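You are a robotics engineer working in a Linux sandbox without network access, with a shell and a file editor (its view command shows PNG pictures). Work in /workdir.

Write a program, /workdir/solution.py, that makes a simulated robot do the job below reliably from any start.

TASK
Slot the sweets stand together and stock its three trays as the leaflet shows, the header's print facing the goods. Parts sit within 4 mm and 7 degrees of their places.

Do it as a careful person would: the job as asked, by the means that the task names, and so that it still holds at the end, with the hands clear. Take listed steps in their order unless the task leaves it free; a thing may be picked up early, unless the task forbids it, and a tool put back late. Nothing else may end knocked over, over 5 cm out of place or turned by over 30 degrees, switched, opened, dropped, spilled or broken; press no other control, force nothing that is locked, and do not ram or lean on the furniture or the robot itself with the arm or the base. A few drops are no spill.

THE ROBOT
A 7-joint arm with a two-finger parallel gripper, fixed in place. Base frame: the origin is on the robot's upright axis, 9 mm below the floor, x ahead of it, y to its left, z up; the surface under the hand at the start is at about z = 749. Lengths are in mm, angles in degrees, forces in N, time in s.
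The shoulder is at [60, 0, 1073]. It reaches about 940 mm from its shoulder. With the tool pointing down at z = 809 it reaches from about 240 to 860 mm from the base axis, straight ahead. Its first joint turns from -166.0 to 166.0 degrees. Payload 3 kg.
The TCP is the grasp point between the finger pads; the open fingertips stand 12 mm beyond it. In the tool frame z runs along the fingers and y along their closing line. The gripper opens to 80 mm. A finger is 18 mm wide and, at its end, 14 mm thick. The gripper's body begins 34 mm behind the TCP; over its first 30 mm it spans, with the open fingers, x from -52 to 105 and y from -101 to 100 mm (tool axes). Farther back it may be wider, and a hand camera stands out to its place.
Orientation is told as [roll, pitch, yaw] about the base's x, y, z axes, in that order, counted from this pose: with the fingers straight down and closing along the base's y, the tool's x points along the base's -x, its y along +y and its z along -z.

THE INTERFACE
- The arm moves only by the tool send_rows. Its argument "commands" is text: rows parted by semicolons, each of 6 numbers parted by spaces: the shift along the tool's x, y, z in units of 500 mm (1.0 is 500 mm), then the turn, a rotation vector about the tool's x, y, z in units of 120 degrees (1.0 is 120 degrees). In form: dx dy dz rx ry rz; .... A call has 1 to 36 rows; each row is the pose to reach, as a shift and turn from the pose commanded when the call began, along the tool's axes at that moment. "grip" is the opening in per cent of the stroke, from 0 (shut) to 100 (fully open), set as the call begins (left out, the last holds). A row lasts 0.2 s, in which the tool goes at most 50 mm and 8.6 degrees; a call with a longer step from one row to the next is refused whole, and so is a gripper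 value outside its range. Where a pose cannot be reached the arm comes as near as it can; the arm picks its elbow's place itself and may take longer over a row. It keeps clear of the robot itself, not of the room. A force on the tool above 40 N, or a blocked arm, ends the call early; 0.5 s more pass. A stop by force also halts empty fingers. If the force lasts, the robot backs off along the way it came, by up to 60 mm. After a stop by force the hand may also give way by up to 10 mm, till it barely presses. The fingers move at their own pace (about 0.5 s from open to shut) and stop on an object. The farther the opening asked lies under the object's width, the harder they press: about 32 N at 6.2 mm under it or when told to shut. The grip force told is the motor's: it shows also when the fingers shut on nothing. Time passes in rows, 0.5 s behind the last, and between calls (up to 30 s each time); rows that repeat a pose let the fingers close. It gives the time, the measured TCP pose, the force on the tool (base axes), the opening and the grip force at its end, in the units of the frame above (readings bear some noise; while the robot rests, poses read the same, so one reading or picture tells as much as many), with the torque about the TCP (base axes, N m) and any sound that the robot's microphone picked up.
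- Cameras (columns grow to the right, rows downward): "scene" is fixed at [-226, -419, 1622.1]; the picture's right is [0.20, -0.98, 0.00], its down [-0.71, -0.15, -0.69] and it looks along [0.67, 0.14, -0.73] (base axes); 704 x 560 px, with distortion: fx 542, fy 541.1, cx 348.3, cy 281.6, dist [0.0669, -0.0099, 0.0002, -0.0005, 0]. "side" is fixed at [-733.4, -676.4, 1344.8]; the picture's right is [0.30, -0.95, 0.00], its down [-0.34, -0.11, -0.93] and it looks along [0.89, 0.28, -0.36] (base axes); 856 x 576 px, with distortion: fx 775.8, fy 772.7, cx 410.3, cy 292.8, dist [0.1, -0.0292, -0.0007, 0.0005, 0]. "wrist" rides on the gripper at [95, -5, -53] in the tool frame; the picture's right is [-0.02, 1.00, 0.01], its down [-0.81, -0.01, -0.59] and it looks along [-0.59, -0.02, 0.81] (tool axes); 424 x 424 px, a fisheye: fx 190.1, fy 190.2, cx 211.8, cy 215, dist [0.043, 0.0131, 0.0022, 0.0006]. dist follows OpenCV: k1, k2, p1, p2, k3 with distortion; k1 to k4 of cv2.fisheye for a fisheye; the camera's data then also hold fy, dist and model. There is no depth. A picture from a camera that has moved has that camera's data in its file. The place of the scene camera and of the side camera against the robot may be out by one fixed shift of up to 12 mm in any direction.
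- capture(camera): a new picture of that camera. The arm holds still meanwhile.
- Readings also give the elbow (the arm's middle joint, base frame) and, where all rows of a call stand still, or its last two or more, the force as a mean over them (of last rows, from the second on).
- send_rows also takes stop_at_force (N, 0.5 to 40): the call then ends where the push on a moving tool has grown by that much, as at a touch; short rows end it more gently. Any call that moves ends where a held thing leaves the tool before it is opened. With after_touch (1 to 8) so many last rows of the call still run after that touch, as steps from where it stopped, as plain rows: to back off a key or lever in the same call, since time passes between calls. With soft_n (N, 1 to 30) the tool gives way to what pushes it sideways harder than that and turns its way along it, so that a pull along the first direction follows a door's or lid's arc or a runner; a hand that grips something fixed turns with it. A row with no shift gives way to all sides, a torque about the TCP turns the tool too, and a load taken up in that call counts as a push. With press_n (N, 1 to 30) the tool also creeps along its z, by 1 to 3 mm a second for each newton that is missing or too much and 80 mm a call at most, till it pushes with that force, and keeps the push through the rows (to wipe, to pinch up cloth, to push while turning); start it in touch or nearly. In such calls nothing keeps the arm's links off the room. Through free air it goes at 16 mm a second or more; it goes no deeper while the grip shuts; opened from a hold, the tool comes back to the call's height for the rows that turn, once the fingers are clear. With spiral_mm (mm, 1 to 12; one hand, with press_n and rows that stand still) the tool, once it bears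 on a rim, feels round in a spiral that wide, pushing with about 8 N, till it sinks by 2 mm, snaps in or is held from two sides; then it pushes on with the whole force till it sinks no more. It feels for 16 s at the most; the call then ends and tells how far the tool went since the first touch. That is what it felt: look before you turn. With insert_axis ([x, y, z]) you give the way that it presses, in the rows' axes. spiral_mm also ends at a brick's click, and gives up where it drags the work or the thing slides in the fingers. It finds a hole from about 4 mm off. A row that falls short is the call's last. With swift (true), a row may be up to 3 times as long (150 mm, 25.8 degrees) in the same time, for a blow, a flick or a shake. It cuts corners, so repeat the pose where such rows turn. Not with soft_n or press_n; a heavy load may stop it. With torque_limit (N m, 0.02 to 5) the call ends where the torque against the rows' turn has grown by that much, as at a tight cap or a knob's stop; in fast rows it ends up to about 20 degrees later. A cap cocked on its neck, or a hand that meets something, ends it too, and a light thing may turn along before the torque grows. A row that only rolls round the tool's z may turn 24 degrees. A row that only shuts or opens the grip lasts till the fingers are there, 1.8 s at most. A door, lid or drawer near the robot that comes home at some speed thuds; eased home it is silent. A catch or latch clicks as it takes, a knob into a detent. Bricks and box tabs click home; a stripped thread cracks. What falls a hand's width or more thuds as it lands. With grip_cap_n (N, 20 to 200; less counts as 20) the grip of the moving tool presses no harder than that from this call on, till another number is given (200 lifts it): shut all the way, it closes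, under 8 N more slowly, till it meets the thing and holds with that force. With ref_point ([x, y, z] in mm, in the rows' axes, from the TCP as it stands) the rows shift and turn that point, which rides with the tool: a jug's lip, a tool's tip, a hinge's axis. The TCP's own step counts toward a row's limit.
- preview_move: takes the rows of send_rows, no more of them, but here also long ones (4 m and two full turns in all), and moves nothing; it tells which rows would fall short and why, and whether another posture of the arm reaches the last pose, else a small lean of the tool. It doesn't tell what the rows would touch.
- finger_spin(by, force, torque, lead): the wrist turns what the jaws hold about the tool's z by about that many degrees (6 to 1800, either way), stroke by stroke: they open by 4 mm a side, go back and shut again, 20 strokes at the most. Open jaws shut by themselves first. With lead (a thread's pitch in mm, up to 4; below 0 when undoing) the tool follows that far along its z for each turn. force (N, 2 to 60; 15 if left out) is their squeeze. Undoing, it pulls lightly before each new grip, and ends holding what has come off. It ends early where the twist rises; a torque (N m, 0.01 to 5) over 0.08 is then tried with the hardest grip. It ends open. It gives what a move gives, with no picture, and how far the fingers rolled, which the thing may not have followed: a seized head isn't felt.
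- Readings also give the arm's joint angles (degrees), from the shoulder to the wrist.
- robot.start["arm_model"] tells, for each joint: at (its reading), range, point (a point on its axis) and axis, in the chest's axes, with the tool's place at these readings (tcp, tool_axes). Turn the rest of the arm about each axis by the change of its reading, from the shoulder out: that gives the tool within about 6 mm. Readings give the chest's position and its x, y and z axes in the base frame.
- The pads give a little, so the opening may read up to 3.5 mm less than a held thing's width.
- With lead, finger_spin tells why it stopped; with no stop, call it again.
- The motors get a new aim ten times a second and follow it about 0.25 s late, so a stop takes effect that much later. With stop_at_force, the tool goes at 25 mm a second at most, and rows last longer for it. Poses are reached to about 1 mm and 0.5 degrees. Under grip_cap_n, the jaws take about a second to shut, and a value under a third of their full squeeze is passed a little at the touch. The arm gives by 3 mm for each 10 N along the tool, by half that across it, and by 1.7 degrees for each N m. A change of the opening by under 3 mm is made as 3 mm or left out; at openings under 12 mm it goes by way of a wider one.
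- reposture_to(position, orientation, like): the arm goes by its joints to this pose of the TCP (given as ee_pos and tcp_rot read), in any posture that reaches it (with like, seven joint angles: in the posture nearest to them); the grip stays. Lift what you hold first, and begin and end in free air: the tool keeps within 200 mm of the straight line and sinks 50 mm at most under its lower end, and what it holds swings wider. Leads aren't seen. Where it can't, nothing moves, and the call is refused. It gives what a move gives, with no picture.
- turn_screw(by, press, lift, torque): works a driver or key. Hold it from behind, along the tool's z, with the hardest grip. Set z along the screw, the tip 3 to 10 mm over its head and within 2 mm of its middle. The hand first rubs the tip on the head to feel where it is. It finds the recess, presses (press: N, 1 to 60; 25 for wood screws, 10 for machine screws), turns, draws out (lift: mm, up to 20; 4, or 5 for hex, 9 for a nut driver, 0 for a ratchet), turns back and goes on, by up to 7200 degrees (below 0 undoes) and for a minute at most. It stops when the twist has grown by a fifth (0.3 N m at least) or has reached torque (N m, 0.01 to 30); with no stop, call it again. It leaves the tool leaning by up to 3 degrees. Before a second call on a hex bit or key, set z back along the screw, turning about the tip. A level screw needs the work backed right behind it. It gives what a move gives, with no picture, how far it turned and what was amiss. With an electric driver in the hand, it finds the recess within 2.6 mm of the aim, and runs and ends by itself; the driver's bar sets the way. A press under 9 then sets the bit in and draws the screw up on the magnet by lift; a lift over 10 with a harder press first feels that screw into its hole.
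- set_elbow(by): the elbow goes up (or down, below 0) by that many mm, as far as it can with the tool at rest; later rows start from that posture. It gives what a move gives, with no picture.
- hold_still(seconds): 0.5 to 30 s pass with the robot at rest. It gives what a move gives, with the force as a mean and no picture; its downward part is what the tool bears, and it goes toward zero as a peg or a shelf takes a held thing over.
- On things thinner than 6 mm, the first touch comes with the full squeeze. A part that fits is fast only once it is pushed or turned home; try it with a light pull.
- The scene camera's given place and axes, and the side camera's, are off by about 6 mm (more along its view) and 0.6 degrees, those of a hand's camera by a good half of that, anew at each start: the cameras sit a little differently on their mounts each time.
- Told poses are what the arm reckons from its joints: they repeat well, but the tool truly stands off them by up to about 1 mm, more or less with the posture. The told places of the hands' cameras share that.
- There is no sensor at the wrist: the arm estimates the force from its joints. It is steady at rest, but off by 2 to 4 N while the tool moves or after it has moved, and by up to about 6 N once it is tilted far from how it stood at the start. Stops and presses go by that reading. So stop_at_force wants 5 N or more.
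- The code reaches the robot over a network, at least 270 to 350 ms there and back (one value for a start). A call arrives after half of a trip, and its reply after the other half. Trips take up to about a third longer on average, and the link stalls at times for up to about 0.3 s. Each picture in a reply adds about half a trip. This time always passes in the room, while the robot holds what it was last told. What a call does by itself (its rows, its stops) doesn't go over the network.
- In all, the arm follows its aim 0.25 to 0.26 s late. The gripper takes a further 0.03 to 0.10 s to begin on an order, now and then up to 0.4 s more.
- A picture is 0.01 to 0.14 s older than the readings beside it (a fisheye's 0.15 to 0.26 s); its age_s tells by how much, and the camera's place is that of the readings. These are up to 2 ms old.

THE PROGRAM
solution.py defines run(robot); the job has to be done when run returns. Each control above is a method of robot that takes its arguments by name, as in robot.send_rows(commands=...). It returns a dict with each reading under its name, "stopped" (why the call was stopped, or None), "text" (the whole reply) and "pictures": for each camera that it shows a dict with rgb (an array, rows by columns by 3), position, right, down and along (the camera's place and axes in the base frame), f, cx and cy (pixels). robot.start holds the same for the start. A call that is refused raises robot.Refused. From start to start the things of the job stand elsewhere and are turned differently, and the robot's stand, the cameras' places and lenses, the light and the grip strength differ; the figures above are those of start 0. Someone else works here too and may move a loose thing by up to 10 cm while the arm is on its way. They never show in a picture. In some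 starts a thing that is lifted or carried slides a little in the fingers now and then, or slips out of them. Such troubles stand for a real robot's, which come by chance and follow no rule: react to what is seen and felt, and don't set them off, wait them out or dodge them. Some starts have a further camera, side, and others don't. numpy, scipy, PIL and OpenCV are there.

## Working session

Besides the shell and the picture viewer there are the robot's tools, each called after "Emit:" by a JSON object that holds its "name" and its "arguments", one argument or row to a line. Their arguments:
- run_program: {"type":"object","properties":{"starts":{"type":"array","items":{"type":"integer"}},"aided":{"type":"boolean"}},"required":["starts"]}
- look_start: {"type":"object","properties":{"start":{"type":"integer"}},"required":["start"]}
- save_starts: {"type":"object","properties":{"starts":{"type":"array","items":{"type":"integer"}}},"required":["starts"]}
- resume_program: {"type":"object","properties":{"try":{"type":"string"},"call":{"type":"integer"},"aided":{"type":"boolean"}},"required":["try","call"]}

Start 0 reads:
t: 0.0
ee_pos: [480.9, -63.3, 1051.3]
tcp_rot: [0.0, 0.0, 0.0]
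ft_force: [0.0, 0.0, 0.0]
ft_torque: [0.0, 0.0, 0.0]
width: 80.2
finger_force: 0.0
joint angles: [-7.3, -19.8, -1.2, 142.8, -0.5, 57.0, -8.2]
elbow: [31.0, 2.0, 1398.0]
chest position: [-0.0, -0.1, 1073.1]
chest axes: [[1.0, 0.0, 0.0], [0.0, 1.0, 0.0], [0.0, 0.0, 1.0]]
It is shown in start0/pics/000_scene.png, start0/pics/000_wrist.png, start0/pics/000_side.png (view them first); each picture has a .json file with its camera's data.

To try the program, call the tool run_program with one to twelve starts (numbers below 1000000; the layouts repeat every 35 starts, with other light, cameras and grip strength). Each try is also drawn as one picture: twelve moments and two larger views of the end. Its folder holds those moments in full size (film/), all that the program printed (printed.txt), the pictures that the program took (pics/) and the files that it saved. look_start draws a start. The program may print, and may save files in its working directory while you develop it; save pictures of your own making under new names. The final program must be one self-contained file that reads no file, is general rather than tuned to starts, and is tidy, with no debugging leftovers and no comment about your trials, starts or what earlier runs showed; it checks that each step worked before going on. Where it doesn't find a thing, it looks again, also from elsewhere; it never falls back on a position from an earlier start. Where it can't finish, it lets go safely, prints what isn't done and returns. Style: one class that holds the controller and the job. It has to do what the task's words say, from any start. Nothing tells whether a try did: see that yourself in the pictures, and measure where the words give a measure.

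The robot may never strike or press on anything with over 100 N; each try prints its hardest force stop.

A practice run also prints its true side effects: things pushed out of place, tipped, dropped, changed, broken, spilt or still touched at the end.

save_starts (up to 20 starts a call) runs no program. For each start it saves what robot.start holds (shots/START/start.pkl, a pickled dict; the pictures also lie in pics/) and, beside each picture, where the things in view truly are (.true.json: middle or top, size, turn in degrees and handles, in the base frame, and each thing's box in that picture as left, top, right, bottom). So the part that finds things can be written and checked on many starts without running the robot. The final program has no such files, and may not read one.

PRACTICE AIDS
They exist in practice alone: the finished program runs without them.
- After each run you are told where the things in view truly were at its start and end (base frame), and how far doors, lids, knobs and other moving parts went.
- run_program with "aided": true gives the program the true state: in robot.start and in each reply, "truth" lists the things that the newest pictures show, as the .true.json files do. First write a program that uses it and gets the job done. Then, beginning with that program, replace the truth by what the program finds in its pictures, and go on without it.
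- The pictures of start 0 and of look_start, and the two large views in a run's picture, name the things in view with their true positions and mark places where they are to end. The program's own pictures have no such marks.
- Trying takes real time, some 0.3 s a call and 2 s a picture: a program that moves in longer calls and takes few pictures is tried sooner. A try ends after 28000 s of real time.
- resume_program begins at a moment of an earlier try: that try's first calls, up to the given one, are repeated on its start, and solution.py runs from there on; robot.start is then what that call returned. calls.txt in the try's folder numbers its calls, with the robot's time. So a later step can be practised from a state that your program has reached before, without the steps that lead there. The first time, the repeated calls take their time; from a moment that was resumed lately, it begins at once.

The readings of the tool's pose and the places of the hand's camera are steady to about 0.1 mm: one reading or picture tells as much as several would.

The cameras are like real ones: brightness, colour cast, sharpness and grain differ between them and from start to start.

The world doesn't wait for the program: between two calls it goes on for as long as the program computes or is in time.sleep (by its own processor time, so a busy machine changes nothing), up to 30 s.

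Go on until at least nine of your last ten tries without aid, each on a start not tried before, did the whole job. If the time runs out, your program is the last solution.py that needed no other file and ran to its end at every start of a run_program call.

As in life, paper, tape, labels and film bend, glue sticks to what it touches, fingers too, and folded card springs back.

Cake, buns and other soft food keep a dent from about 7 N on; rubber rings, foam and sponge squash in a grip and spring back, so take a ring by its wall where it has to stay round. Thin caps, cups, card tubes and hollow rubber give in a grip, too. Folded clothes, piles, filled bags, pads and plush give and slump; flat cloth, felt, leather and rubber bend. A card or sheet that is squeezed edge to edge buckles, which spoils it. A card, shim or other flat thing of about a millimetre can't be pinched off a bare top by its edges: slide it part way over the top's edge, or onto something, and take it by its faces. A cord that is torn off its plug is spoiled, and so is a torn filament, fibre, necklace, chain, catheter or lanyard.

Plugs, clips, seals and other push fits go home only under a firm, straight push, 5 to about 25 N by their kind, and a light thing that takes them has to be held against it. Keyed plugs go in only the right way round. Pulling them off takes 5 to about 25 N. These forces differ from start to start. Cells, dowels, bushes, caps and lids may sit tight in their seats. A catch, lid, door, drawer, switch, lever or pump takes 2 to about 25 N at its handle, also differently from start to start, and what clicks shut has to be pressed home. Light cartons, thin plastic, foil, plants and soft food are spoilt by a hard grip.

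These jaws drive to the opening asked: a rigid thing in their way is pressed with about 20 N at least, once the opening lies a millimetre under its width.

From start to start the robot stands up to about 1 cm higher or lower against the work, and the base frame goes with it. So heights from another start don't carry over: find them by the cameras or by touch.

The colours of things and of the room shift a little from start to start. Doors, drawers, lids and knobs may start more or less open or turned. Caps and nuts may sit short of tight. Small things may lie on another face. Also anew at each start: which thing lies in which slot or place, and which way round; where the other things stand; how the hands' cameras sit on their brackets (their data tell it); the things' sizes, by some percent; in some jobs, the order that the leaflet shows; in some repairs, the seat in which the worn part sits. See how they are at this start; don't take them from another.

```bash
cd /workdir; ls -laR . | head -50; cat start0/pics/*.json; nproc; python3 -c "import cv2, scipy, numpy; print(cv2.__version__, scipy.__version__, numpy.__version__)"
```

```text
.:
total 16
drwxr-xr-x  4 agent agent 4096 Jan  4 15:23 .
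drwxr-xr-x 22 root  root  4096 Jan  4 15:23 ..
drwxr-xr-x  2 agent agent 4096 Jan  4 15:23 pics
drwxr-xr-x  3 agent agent 4096 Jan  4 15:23 start0

./pics:
total 8
drwxr-xr-x 2 agent agent 4096 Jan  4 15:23 .
drwxr-xr-x 4 agent agent 4096 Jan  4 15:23 ..

./start0:
total 12
drwxr-xr-x 3 agent agent 4096 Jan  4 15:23 .
drwxr-xr-x 4 agent agent 4096 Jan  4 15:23 ..
drwxr-xr-x 2 agent agent 4096 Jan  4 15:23 pics

./start0/pics:
total 1508
drwxr-xr-x 2 agent agent   4096 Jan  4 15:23 .
drwxr-xr-x 3 agent agent   4096 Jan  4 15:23 ..
-rw-r--r-- 1 agent agent    276 Jan  1  1970 000_scene.json
-rw-r--r-- 1 agent agent 558558 Jan  1  1970 000_scene.png
-rw-r--r-- 1 agent agent    274 Jan  1  1970 000_side.json
-rw-r--r-- 1 agent agent 657210 Jan  1  1970 000_side.png
-rw-r--r-- 1 agent agent    271 Jan  1  1970 000_wrist.json
-rw-r--r-- 1 agent agent 300873 Jan  1  1970 000_wrist.png
{"position": [-226.0, -419.0, 1622.1], "right": [0.2012, -0.9795, 0.0], "down": [-0.711, -0.1461, -0.6878], "along": [0.6737, 0.1384, -0.7259], "f": 542.0, "cx": 348.3, "cy": 281.6, "fy": 541.1, "dist": [0.0669, -0.0099, 0.0002, -0.0005, 0], "model": "radial", "age_s": 0.047}{"position": [-733.4, -676.4, 1344.8], "right": [0.2993, -0.9542, 0.0], "down": [-0.3407, -0.1069, -0.9341], "along": [0.8913, 0.2795, -0.3571], "f": 775.8, "cx": 410.3, "cy": 292.8, "fy": 772.7, "dist": [0.1, -0.0292, -0.0007, 0.0005, 0], "model": "radial", "age_s": 0.052}{"position": [387.5, -67.4, 1104.8], "right": [0.0252, 0.9996, -0.0117], "down": [0.8085, -0.0135, 0.5883], "along": [0.5879, -0.0244, -0.8086], "f": 190.1, "cx": 211.8, "cy": 215.0, "fy": 190.2, "dist": [0.043, 0.0131, 0.0022, 0.0006], "model": "fisheye", "age_s": 0.22}2
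4.12.0 1.16.1 2.3.5
```

View /workdir/start0/pics/000_scene.png

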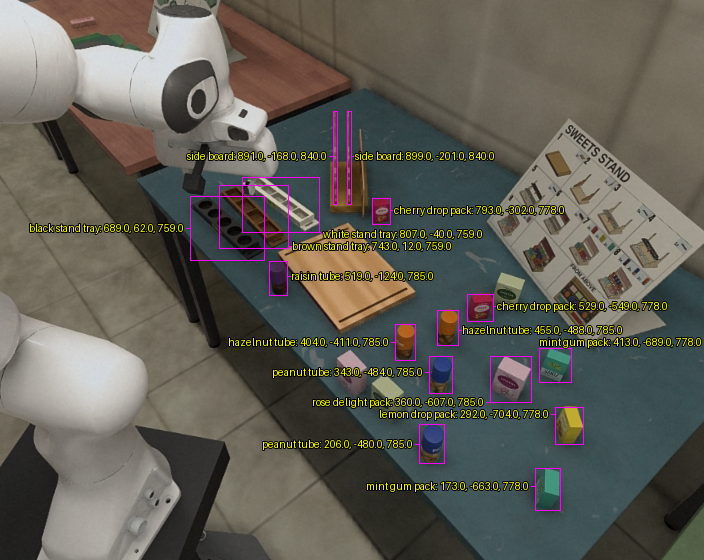

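View /workdir/start0/pics/000_wrist.png

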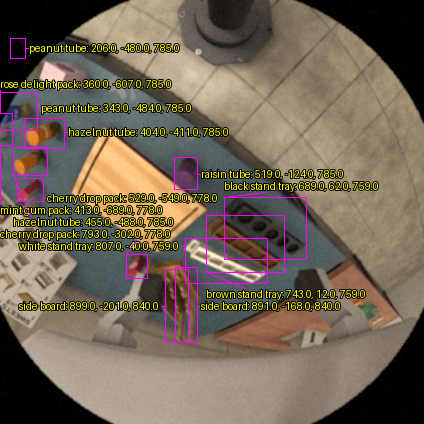

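View /workdir/start0/pics/000_side.png

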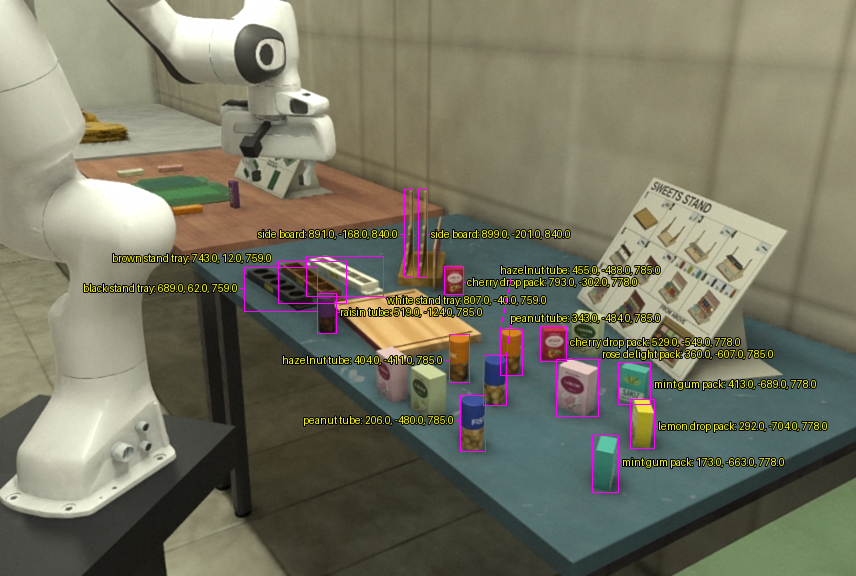

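Emit:
{"name": "save_starts", "arguments": {
  "starts": [0,1,2,3,4,5,6,7,8,9,10,11,12,13,14,15,16,17,18,19]
}}

```text
shots/0: start.pkl, pics/000_scene.true.json, pics/000_wrist.true.json, pics/000_side.true.json
shots/1: start.pkl, pics/000_scene.true.json, pics/000_wrist.true.json, pics/000_side.true.json
shots/2: start.pkl, pics/000_scene.true.json, pics/000_wrist.true.json, pics/000_side.true.json
shots/3: start.pkl, pics/000_scene.true.json, pics/000_wrist.true.json, pics/000_side.true.json
shots/4: start.pkl, pics/000_scene.true.json, pics/000_wrist.true.json, pics/000_side.true.json
shots/5: start.pkl, pics/000_scene.true.json, pics/000_wrist.true.json, pics/000_side.true.json
shots/6: start.pkl, pics/000_scene.true.json, pics/000_wrist.true.json, pics/000_side.true.json
shots/7: start.pkl, pics/000_scene.true.json, pics/000_wrist.true.json, pics/000_side.true.json
shots/8: start.pkl, pics/000_scene.true.json, pics/000_wrist.true.json, pics/000_side.true.json
shots/9: start.pkl, pics/000_scene.true.json, pics/000_wrist.true.json, pics/000_side.true.json
shots/10: start.pkl, pics/000_scene.true.json, pics/000_wrist.true.json, pics/000_side.true.json
shots/11: start.pkl, pics/000_scene.true.json, pics/000_wrist.true.json, pics/000_side.true.json
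shots/12: start.pkl, pics/000_scene.true.json, pics/000_wrist.true.json, pics/000_side.true.json
shots/13: start.pkl, pics/000_scene.true.json, pics/000_wrist.true.json, pics/000_side.true.json
shots/14: start.pkl, pics/000_scene.true.json, pics/000_wrist.true.json, pics/000_side.true.json
shots/15: start.pkl, pics/000_scene.true.json, pics/000_wrist.true.json, pics/000_side.true.json
shots/16: start.pkl, pics/000_scene.true.json, pics/000_wrist.true.json, pics/000_side.true.json
shots/17: start.pkl, pics/000_scene.true.json, pics/000_wrist.true.json, pics/000_side.true.json
shots/18: start.pkl, pics/000_scene.true.json, pics/000_wrist.true.json, pics/000_side.true.json
shots/19: start.pkl, pics/000_scene.true.json, pics/000_wrist.true.json, pics/000_side.true.json
```

```bash
cd /workdir; ls -R shots/0 pics | head -40; cat shots/0/pics/*scene.true.json; python3 -c "
import pickle
d=pickle.load(open('shots/0/start.pkl','rb'))
for k,v in d.items():
    if k!='pictures': print(k,v)
print({k:{a:(b if a!='rgb' else b.shape) for a,b in v.items()} for k,v in d['pictures'].items()})
"; free -g; pip list 2>/dev/null; which gcc g++ cc
```

```text
pics:

shots/0:
pics
start.pkl

shots/0/pics:
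000_scene.json
000_scene.png
000_scene.true.json
000_side.json
000_side.png
000_side.true.json
000_wrist.json
000_wrist.png
000_wrist.true.json
{"time_s": 0.0, "things": [{"name": "side board", "centre": [891.0, -168.0, 840.0], "size": [6.0, 172.0, 172.0], "yaw": -77.0, "tilt": 0, "foot_top_z": [754.0, 925.0], "box": [333, 111, 337, 204]}, {"name": "side board", "centre": [899.0, -201.0, 840.0], "size": [6.0, 172.0, 172.0], "yaw": -77.0, "tilt": 0, "foot_top_z": [754.0, 925.0], "box": [347, 111, 351, 204]}, {"name": "white stand tray", "centre": [807.0, -40.0, 759.0], "size": [258.0, 46.0, 20.0], "yaw": -126.0, "tilt": 0, "foot_top_z": [749.0, 769.0], "box": [242, 177, 319, 232]}, {"name": "mint gum pack", "centre": [413.0, -689.0, 778.0], "size": [38.0, 21.0, 57.0], "yaw": -106.0, "tilt": 0, "foot_top_z": [749.0, 806.0], "box": [539, 348, 571, 382]}, {"name": "mint gum pack", "centre": [173.0, -663.0, 778.0], "size": [38.0, 21.0, 57.0], "yaw": 176.0, "tilt": 0, "foot_top_z": [749.0, 806.0], "box": [535, 468, 560, 510]}, {"name": "lemon drop pack", "centre": [292.0, -704.0, 778.0], "size": [38.0, 21.0, 57.0], "yaw": -169.0, "tilt": 0, "foot_top_z": [749.0, 806.0], "box": [555, 407, 583, 444]}, {"name": "cherry drop pack", "centre": [793.0, -302.0, 778.0], "size": [38.0, 21.0, 57.0], "yaw": 114.0, "tilt": 0, "foot_top_z": [749.0, 806.0], "box": [372, 198, 390, 224]}, {"name": "cherry drop pack", "centre": [529.0, -549.0, 778.0], "size": [38.0, 21.0, 57.0], "yaw": -72.0, "tilt": 0, "foot_top_z": [749.0, 806.0], "box": [467, 294, 493, 321]}, {"name": "black stand tray", "centre": [689.0, 62.0, 759.0], "size": [258.0, 46.0, 20.0], "yaw": -127.0, "tilt": 0, "foot_top_z": [749.0, 769.0], "box": [190, 196, 264, 260]}, {"name": "hazelnut tube", "centre": [404.0, -411.0, 785.0],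 "size": [33.0, 33.0, 72.0], "yaw": -151.0, "tilt": 0, "foot_top_z": [749.0, 821.0], "box": [395, 324, 415, 360]}, {"name": "peanut tube", "centre": [206.0, -480.0, 785.0], "size": [33.0, 33.0, 72.0], "yaw": -18.0, "tilt": 0, "foot_top_z": [749.0, 821.0], "box": [419, 424, 444, 463]}, {"name": "raisin tube", "centre": [519.0, -124.0, 785.0], "size": [33.0, 33.0, 72.0], "yaw": 129.0, "tilt": 0, "foot_top_z": [749.0, 821.0], "box": [269, 261, 287, 295]}, {"name": "peanut tube", "centre": [343.0, -484.0, 785.0], "size": [33.0, 33.0, 72.0], "yaw": 139.0, "tilt": 0, "foot_top_z": [749.0, 821.0], "box": [429, 356, 452, 393]}, {"name": "hazelnut tube", "centre": [455.0, -488.0, 785.0], "size": [33.0, 33.0, 72.0], "yaw": 47.0, "tilt": 0, "foot_top_z": [749.0, 821.0], "box": [437, 310, 458, 345]}, {"name": "brown stand tray", "centre": [743.0, 12.0, 759.0], "size": [258.0, 46.0, 20.0], "yaw": -131.0, "tilt": 0, "foot_top_z": [749.0, 769.0], "box": [219, 185, 288, 248]}, {"name": "rose delight pack", "centre": [360.0, -607.0, 785.0], "size": [49.0, 31.0, 72.0], "yaw": -113.0, "tilt": 0, "foot_top_z": [749.0, 821.0], "box": [490, 356, 531, 402]}]}stopped None
text t: 0.0
ee_pos: [480.9, -63.3, 1051.3]
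tcp_rot: [0.0, 0.0, 0.0]
ft_force: [0.0, 0.0, 0.0]
ft_torque: [0.0, 0.0, 0.0]
width: 80.2
finger_force: 0.0
joint angles: [-7.3, -19.8, -1.2, 142.8, -0.5, 57.0, -8.2]
elbow: [31.0, 2.0, 1398.0]
chest position: [-0.0, -0.1, 1073.1]
chest axes: [[1.0, 0.0, 0.0], [0.0, 1.0, 0.0], [0.0, 0.0, 1.0]]
t 0.0
ee_pos [480.9, -63.3, 1051.3]
tcp_rot [0.0, 0.0, 0.0]
ft_force [0.0, 0.0, 0.0]
ft_torque [0.0, 0.0, 0.0]
width 80.2
finger_force 0.0
joint angles [-7.3, -19.8, -1.2, 142.8, -0.5, 57.0, -8.2]
elbow [31.0, 2.0, 1398.0]
chest position [-0.0, -0.1, 1073.1]
chest axes [[1.0, 0.0, 0.0], [0.0, 1.0, 0.0], [0.0, 0.0, 1.0]]
arm_model {'at': [-7.3, -19.77, -1.21, 142.76, -0.5, 57.0, -8.18], 'range': [[-164.0, 164.0], [-99.0, 99.0], [-164.0, 164.0], [6.0, 174.0], [-164.0, 164.0], [-33.0, 179.0], [-209.0, 119.0]], 'point': [[60.0, 0.0, 0.0], [60.0, 0.0, 0.0], [-46.0, 13.6, 297.4], [30.8, 2.0, 325.3], [393.9, -50.9, 185.3], [393.9, -50.9, 185.3], [481.0, -63.4, 78.3]], 'axis': [[0.0, 0.0, 1.0], [0.1271, 0.9919, 0.0], [-0.3355, 0.043, 0.9411], [0.1468, 0.9891, 0.0071], [0.8302, -0.1193, -0.5446], [0.1421, 0.9899, -0.0001], [-0.0001, -0.0001, -1.0]], 'slides': [False, False, False, False, False, False, False], 'tcp': [481.0, -63.4, -21.7], 'tool_axes': [[-1.0, -0.0001, 0.0001], [-0.0001, 1.0, -0.0001], [-0.0001, -0.0001, -1.0]]}
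{'scene': {'position': array([-226. , -419. , 1622.1]), 'right': array([ 0.2012, -0.9795,  0.    ]), 'down': array([-0.711 , -0.1461, -0.6878]), 'along': array([ 0.6737,  0.1384, -0.7259]), 'f': 542.0, 'cx': 348.3, 'cy': 281.6, 'fy': 541.1, 'dist': array([ 0.0669, -0.0099,  0.0002, -0.0005,  0.    ]), 'model': 'radial', 'age_s': 0.047, 'rgb': (560, 704, 3)}, 'wrist': {'position': array([ 387.5,  -67.4, 1104.8]), 'right': array([ 0.0252,  0.9996, -0.0117]), 'down': array([ 0.8085, -0.0135,  0.5883]), 'along': array([ 0.5879, -0.0244, -0.8086]), 'f': 190.1, 'cx': 211.8, 'cy': 215.0, 'fy': 190.2, 'dist': array([0.043 , 0.0131, 0.0022, 0.0006]), 'model': 'fisheye', 'age_s': 0.22, 'rgb': (424, 424, 3)}, 'side': {'position': array([-733.4, -676.4, 1344.8]), 'right': array([ 0.2993, -0.9542,  0.    ]), 'down': array([-0.3407, -0.1069, -0.9341]), 'along': array([ 0.8913,  0.2795, -0.3571]), 'f': 775.8, 'cx': 410.3, 'cy': 292.8, 'fy': 772.7, 'dist': array([ 0.1   , -0.0292, -0.0007,  0.0005,  0.    ]), 'model': 'radial', 'age_s': 0.052, 'rgb': (576, 856, 3)}}
               total        used        free      shared  buff/cache   available
Mem:               3           0           3           0           0           3
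Swap:              0           0           0which: no gcc in (/usr/local/sbin:/usr/local/bin:/usr/sbin:/usr/bin:/sbin:/bin)
which: no g++ in (/usr/local/sbin:/usr/local/bin:/usr/sbin:/usr/bin:/sbin:/bin)
which: no cc in (/usr/local/sbin:/usr/local/bin:/usr/sbin:/usr/bin:/sbin:/bin)
```

```bash
cd /workdir; mkdir -p v; cat > m.py <<'E'
import cv2,numpy as np,sys
ims=[cv2.imread(f'shots/{i}/pics/000_scene.png') for i in range(20)]
print([i.shape for i in ims])
print([cv2.imread(f'shots/{i}/pics/000_wrist.png').shape for i in range(20)])
for k in range(5):
    g=[cv2.resize(i,(880,700)) for i in ims[k*4:k*4+4]]
    cv2.imwrite(f'v/m{k}.png',np.vstack([np.hstack(g[:2]),np.hstack(g[2:])]))
E
python3 m.py; python3 - <<'E'
import pickle,json
for i in range(20):
    d=pickle.load(open(f'/workdir/shots/{i}/start.pkl','rb'))
    print(i,d['ee_pos'],d['tcp_rot'],d['chest position'],[(k,v['position'].tolist(),v['f']) for k,v in d['pictures'].items()])
E
```

```text
[(560, 704, 3), (560, 704, 3), (560, 704, 3), (560, 704, 3), (560, 704, 3), (560, 704, 3), (560, 704, 3), (560, 704, 3), (560, 704, 3), (560, 704, 3), (560, 704, 3), (560, 704, 3), (560, 704, 3), (560, 704, 3), (560, 704, 3), (560, 704, 3), (560, 704, 3), (560, 704, 3), (560, 704, 3), (560, 704, 3)]
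[(424, 424, 3), (424, 424, 3), (424, 424, 3), (424, 424, 3), (424, 424, 3), (424, 424, 3), (424, 424, 3), (424, 424, 3), (424, 424, 3), (424, 424, 3), (424, 424, 3), (424, 424, 3), (424, 424, 3), (424, 424, 3), (424, 424, 3), (424, 424, 3), (424, 424, 3), (424, 424, 3), (424, 424, 3), (424, 424, 3)]
0 [480.9, -63.3, 1051.3] [0.0, 0.0, 0.0] [-0.0, -0.1, 1073.1] [('scene', [-226.0, -419.0, 1622.1], 542.0), ('wrist', [387.5, -67.4, 1104.8], 190.1), ('side', [-733.4, -676.4, 1344.8], 775.8)]
1 [365.0, 424.6, 1083.5] [0.0, 0.0, 0.0] [-0.1, -0.0, 1072.9] [('scene', [410.4, -890.3, 1842.4], 712.5), ('wrist', [276.6, 431.1, 1135.0], 209.7), ('side', [580.8, -883.1, 1113.5], 641.7)]
2 [553.2, -3.3, 978.7] [0.0, 0.0, -0.1] [0.1, 0.1, 1073.0] [('scene', [-327.8, -1001.9, 2216.3], 775.3), ('wrist', [462.3, 3.2, 1031.3], 213.0), ('side', [33.4, -1320.7, 1241.5], 783.6)]
3 [468.0, -224.9, 1008.2] [0.0, 0.0, 0.0] [-0.1, 0.0, 1073.0] [('scene', [-440.9, -566.3, 1491.5], 629.3), ('wrist', [377.5, -218.7, 1061.9], 198.3), ('side', [827.9, 920.6, 1429.0], 799.3)]
4 [442.0, 97.0, 1026.2] [0.0, 0.0, 0.0] [-0.1, -0.1, 1073.0] [('scene', [-214.3, 757.8, 1689.2], 477.8), ('wrist', [349.6, 97.8, 1076.5], 214.0), ('side', [436.6, -551.3, 1275.2], 714.0)]
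5 [440.8, 215.7, 977.7] [0.0, 0.0, 0.0] [-0.1, 0.1, 1073.1] [('scene', [-63.0, -501.5, 1585.5], 517.0), ('wrist', [347.2, 218.7, 1029.9], 189.7), ('side', [557.9, 938.5, 1125.0], 672.4)]
6 [373.2, 310.6, 1052.3] [0.0, -0.2, 0.1] [-0.0, -0.1, 1073.0] [('scene', [-8.8, -1457.0, 1757.0], 737.7), ('wrist', [281.7, 316.3, 1103.0], 212.2), ('side', [108.6, -910.1, 1091.6], 658.1)]
7 [429.3, 226.5, 1082.3] [0.0, 0.0, 0.1] [0.1, 0.0, 1073.0] [('scene', [194.0, -628.5, 1430.6], 569.2), ('wrist', [338.2, 232.8, 1135.5], 196.7), ('side', [13.3, 1376.8, 1269.8], 768.2)]
8 [387.0, -183.5, 999.4] [0.1, 0.0, 0.0] [-0.2, 0.0, 1072.9] [('scene', [108.4, -576.5, 1662.3], 460.2), ('wrist', [300.7, -178.4, 1049.4], 193.9), ('side', [-328.3, 618.0, 1154.7], 791.4)]
9 [185.2, 437.2, 1071.2] [0.0, 0.0, 0.0] [-0.1, 0.1, 1073.0] [('scene', [490.8, -285.9, 1677.9], 455.1), ('wrist', [96.9, 443.1, 1118.8], 206.1), ('side', [636.7, -839.5, 1467.4], 768.2)]
10 [440.8, 293.7, 975.5] [0.0, 0.0, 0.1] [0.1, -0.1, 1073.0] [('scene', [107.7, -613.7, 1400.8], 611.3), ('wrist', [355.1, 299.2, 1023.5], 201.5), ('side', [-356.7, 1632.4, 1415.7], 791.4)]
11 [480.6, 66.8, 1008.0] [0.0, 0.0, 0.0] [0.0, -0.0, 1073.0] [('scene', [-283.3, 595.8, 1636.5], 474.1), ('wrist', [393.3, 69.5, 1060.6], 205.8), ('side', [1053.5, -584.1, 1363.3], 760.5)]
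12 [476.3, 40.9, 1086.2] [0.0, 0.0, 0.0] [0.1, 0.0, 1072.9] [('scene', [878.0, -602.3, 1823.2], 745.8), ('wrist', [386.4, 42.3, 1135.2], 204.1), ('side', [1007.5, -484.0, 1157.5], 630.6)]
13 [223.8, 343.6, 1073.8] [0.1, 0.0, -0.1] [-0.2, 0.0, 1072.9] [('scene', [810.1, -615.9, 1821.9], 740.9), ('wrist', [140.8, 347.9, 1123.8], 205.9), ('side', [525.9, -676.7, 1089.0], 768.2)]
14 [467.6, 130.8, 1031.6] [0.0, -0.1, 0.0] [-0.1, 0.0, 1073.0] [('scene', [709.9, -839.5, 1676.6], 745.1), ('wrist', [378.0, 129.9, 1080.4], 189.5), ('side', [-453.1, 665.4, 1128.3], 720.5)]
15 [182.1, 401.1, 1066.5] [0.1, 0.1, -0.3] [-0.1, -0.2, 1073.1] [('scene', [768.8, -794.4, 2226.0], 767.6), ('wrist', [91.8, 405.9, 1116.3], 202.8), ('side', [417.9, -576.2, 1311.8], 705.8)]
16 [256.5, 489.8, 1010.4] [0.1, -0.1, 0.0] [0.1, 0.0, 1073.1] [('scene', [688.7, -140.1, 1617.7], 578.1), ('wrist', [172.3, 485.7, 1059.9], 196.0), ('side', [1032.7, -636.2, 1199.1], 753.0)]
17 [387.5, 122.9, 1001.9] [0.0, 0.0, 0.0] [0.1, -0.1, 1072.9] [('scene', [815.1, -594.1, 1410.6], 554.5), ('wrist', [294.8, 129.5, 1055.7], 196.7), ('side', [-748.4, 758.6, 1224.2], 791.4)]
18 [379.9, -170.1, 1082.8] [0.1, 0.0, 0.0] [-0.1, 0.0, 1073.1] [('scene', [-155.4, 761.1, 1889.9], 650.1), ('wrist', [292.2, -175.6, 1131.2], 193.1), ('side', [624.3, -868.8, 1266.3], 603.1)]
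19 [423.8, 233.6, 1069.0] [0.0, 0.0, 0.0] [-0.1, -0.1, 1072.9] [('scene', [-466.7, 347.7, 1531.8], 573.0), ('wrist', [335.1, 234.7, 1120.0], 215.1), ('side', [458.2, -639.0, 1178.0], 727.6)]
```

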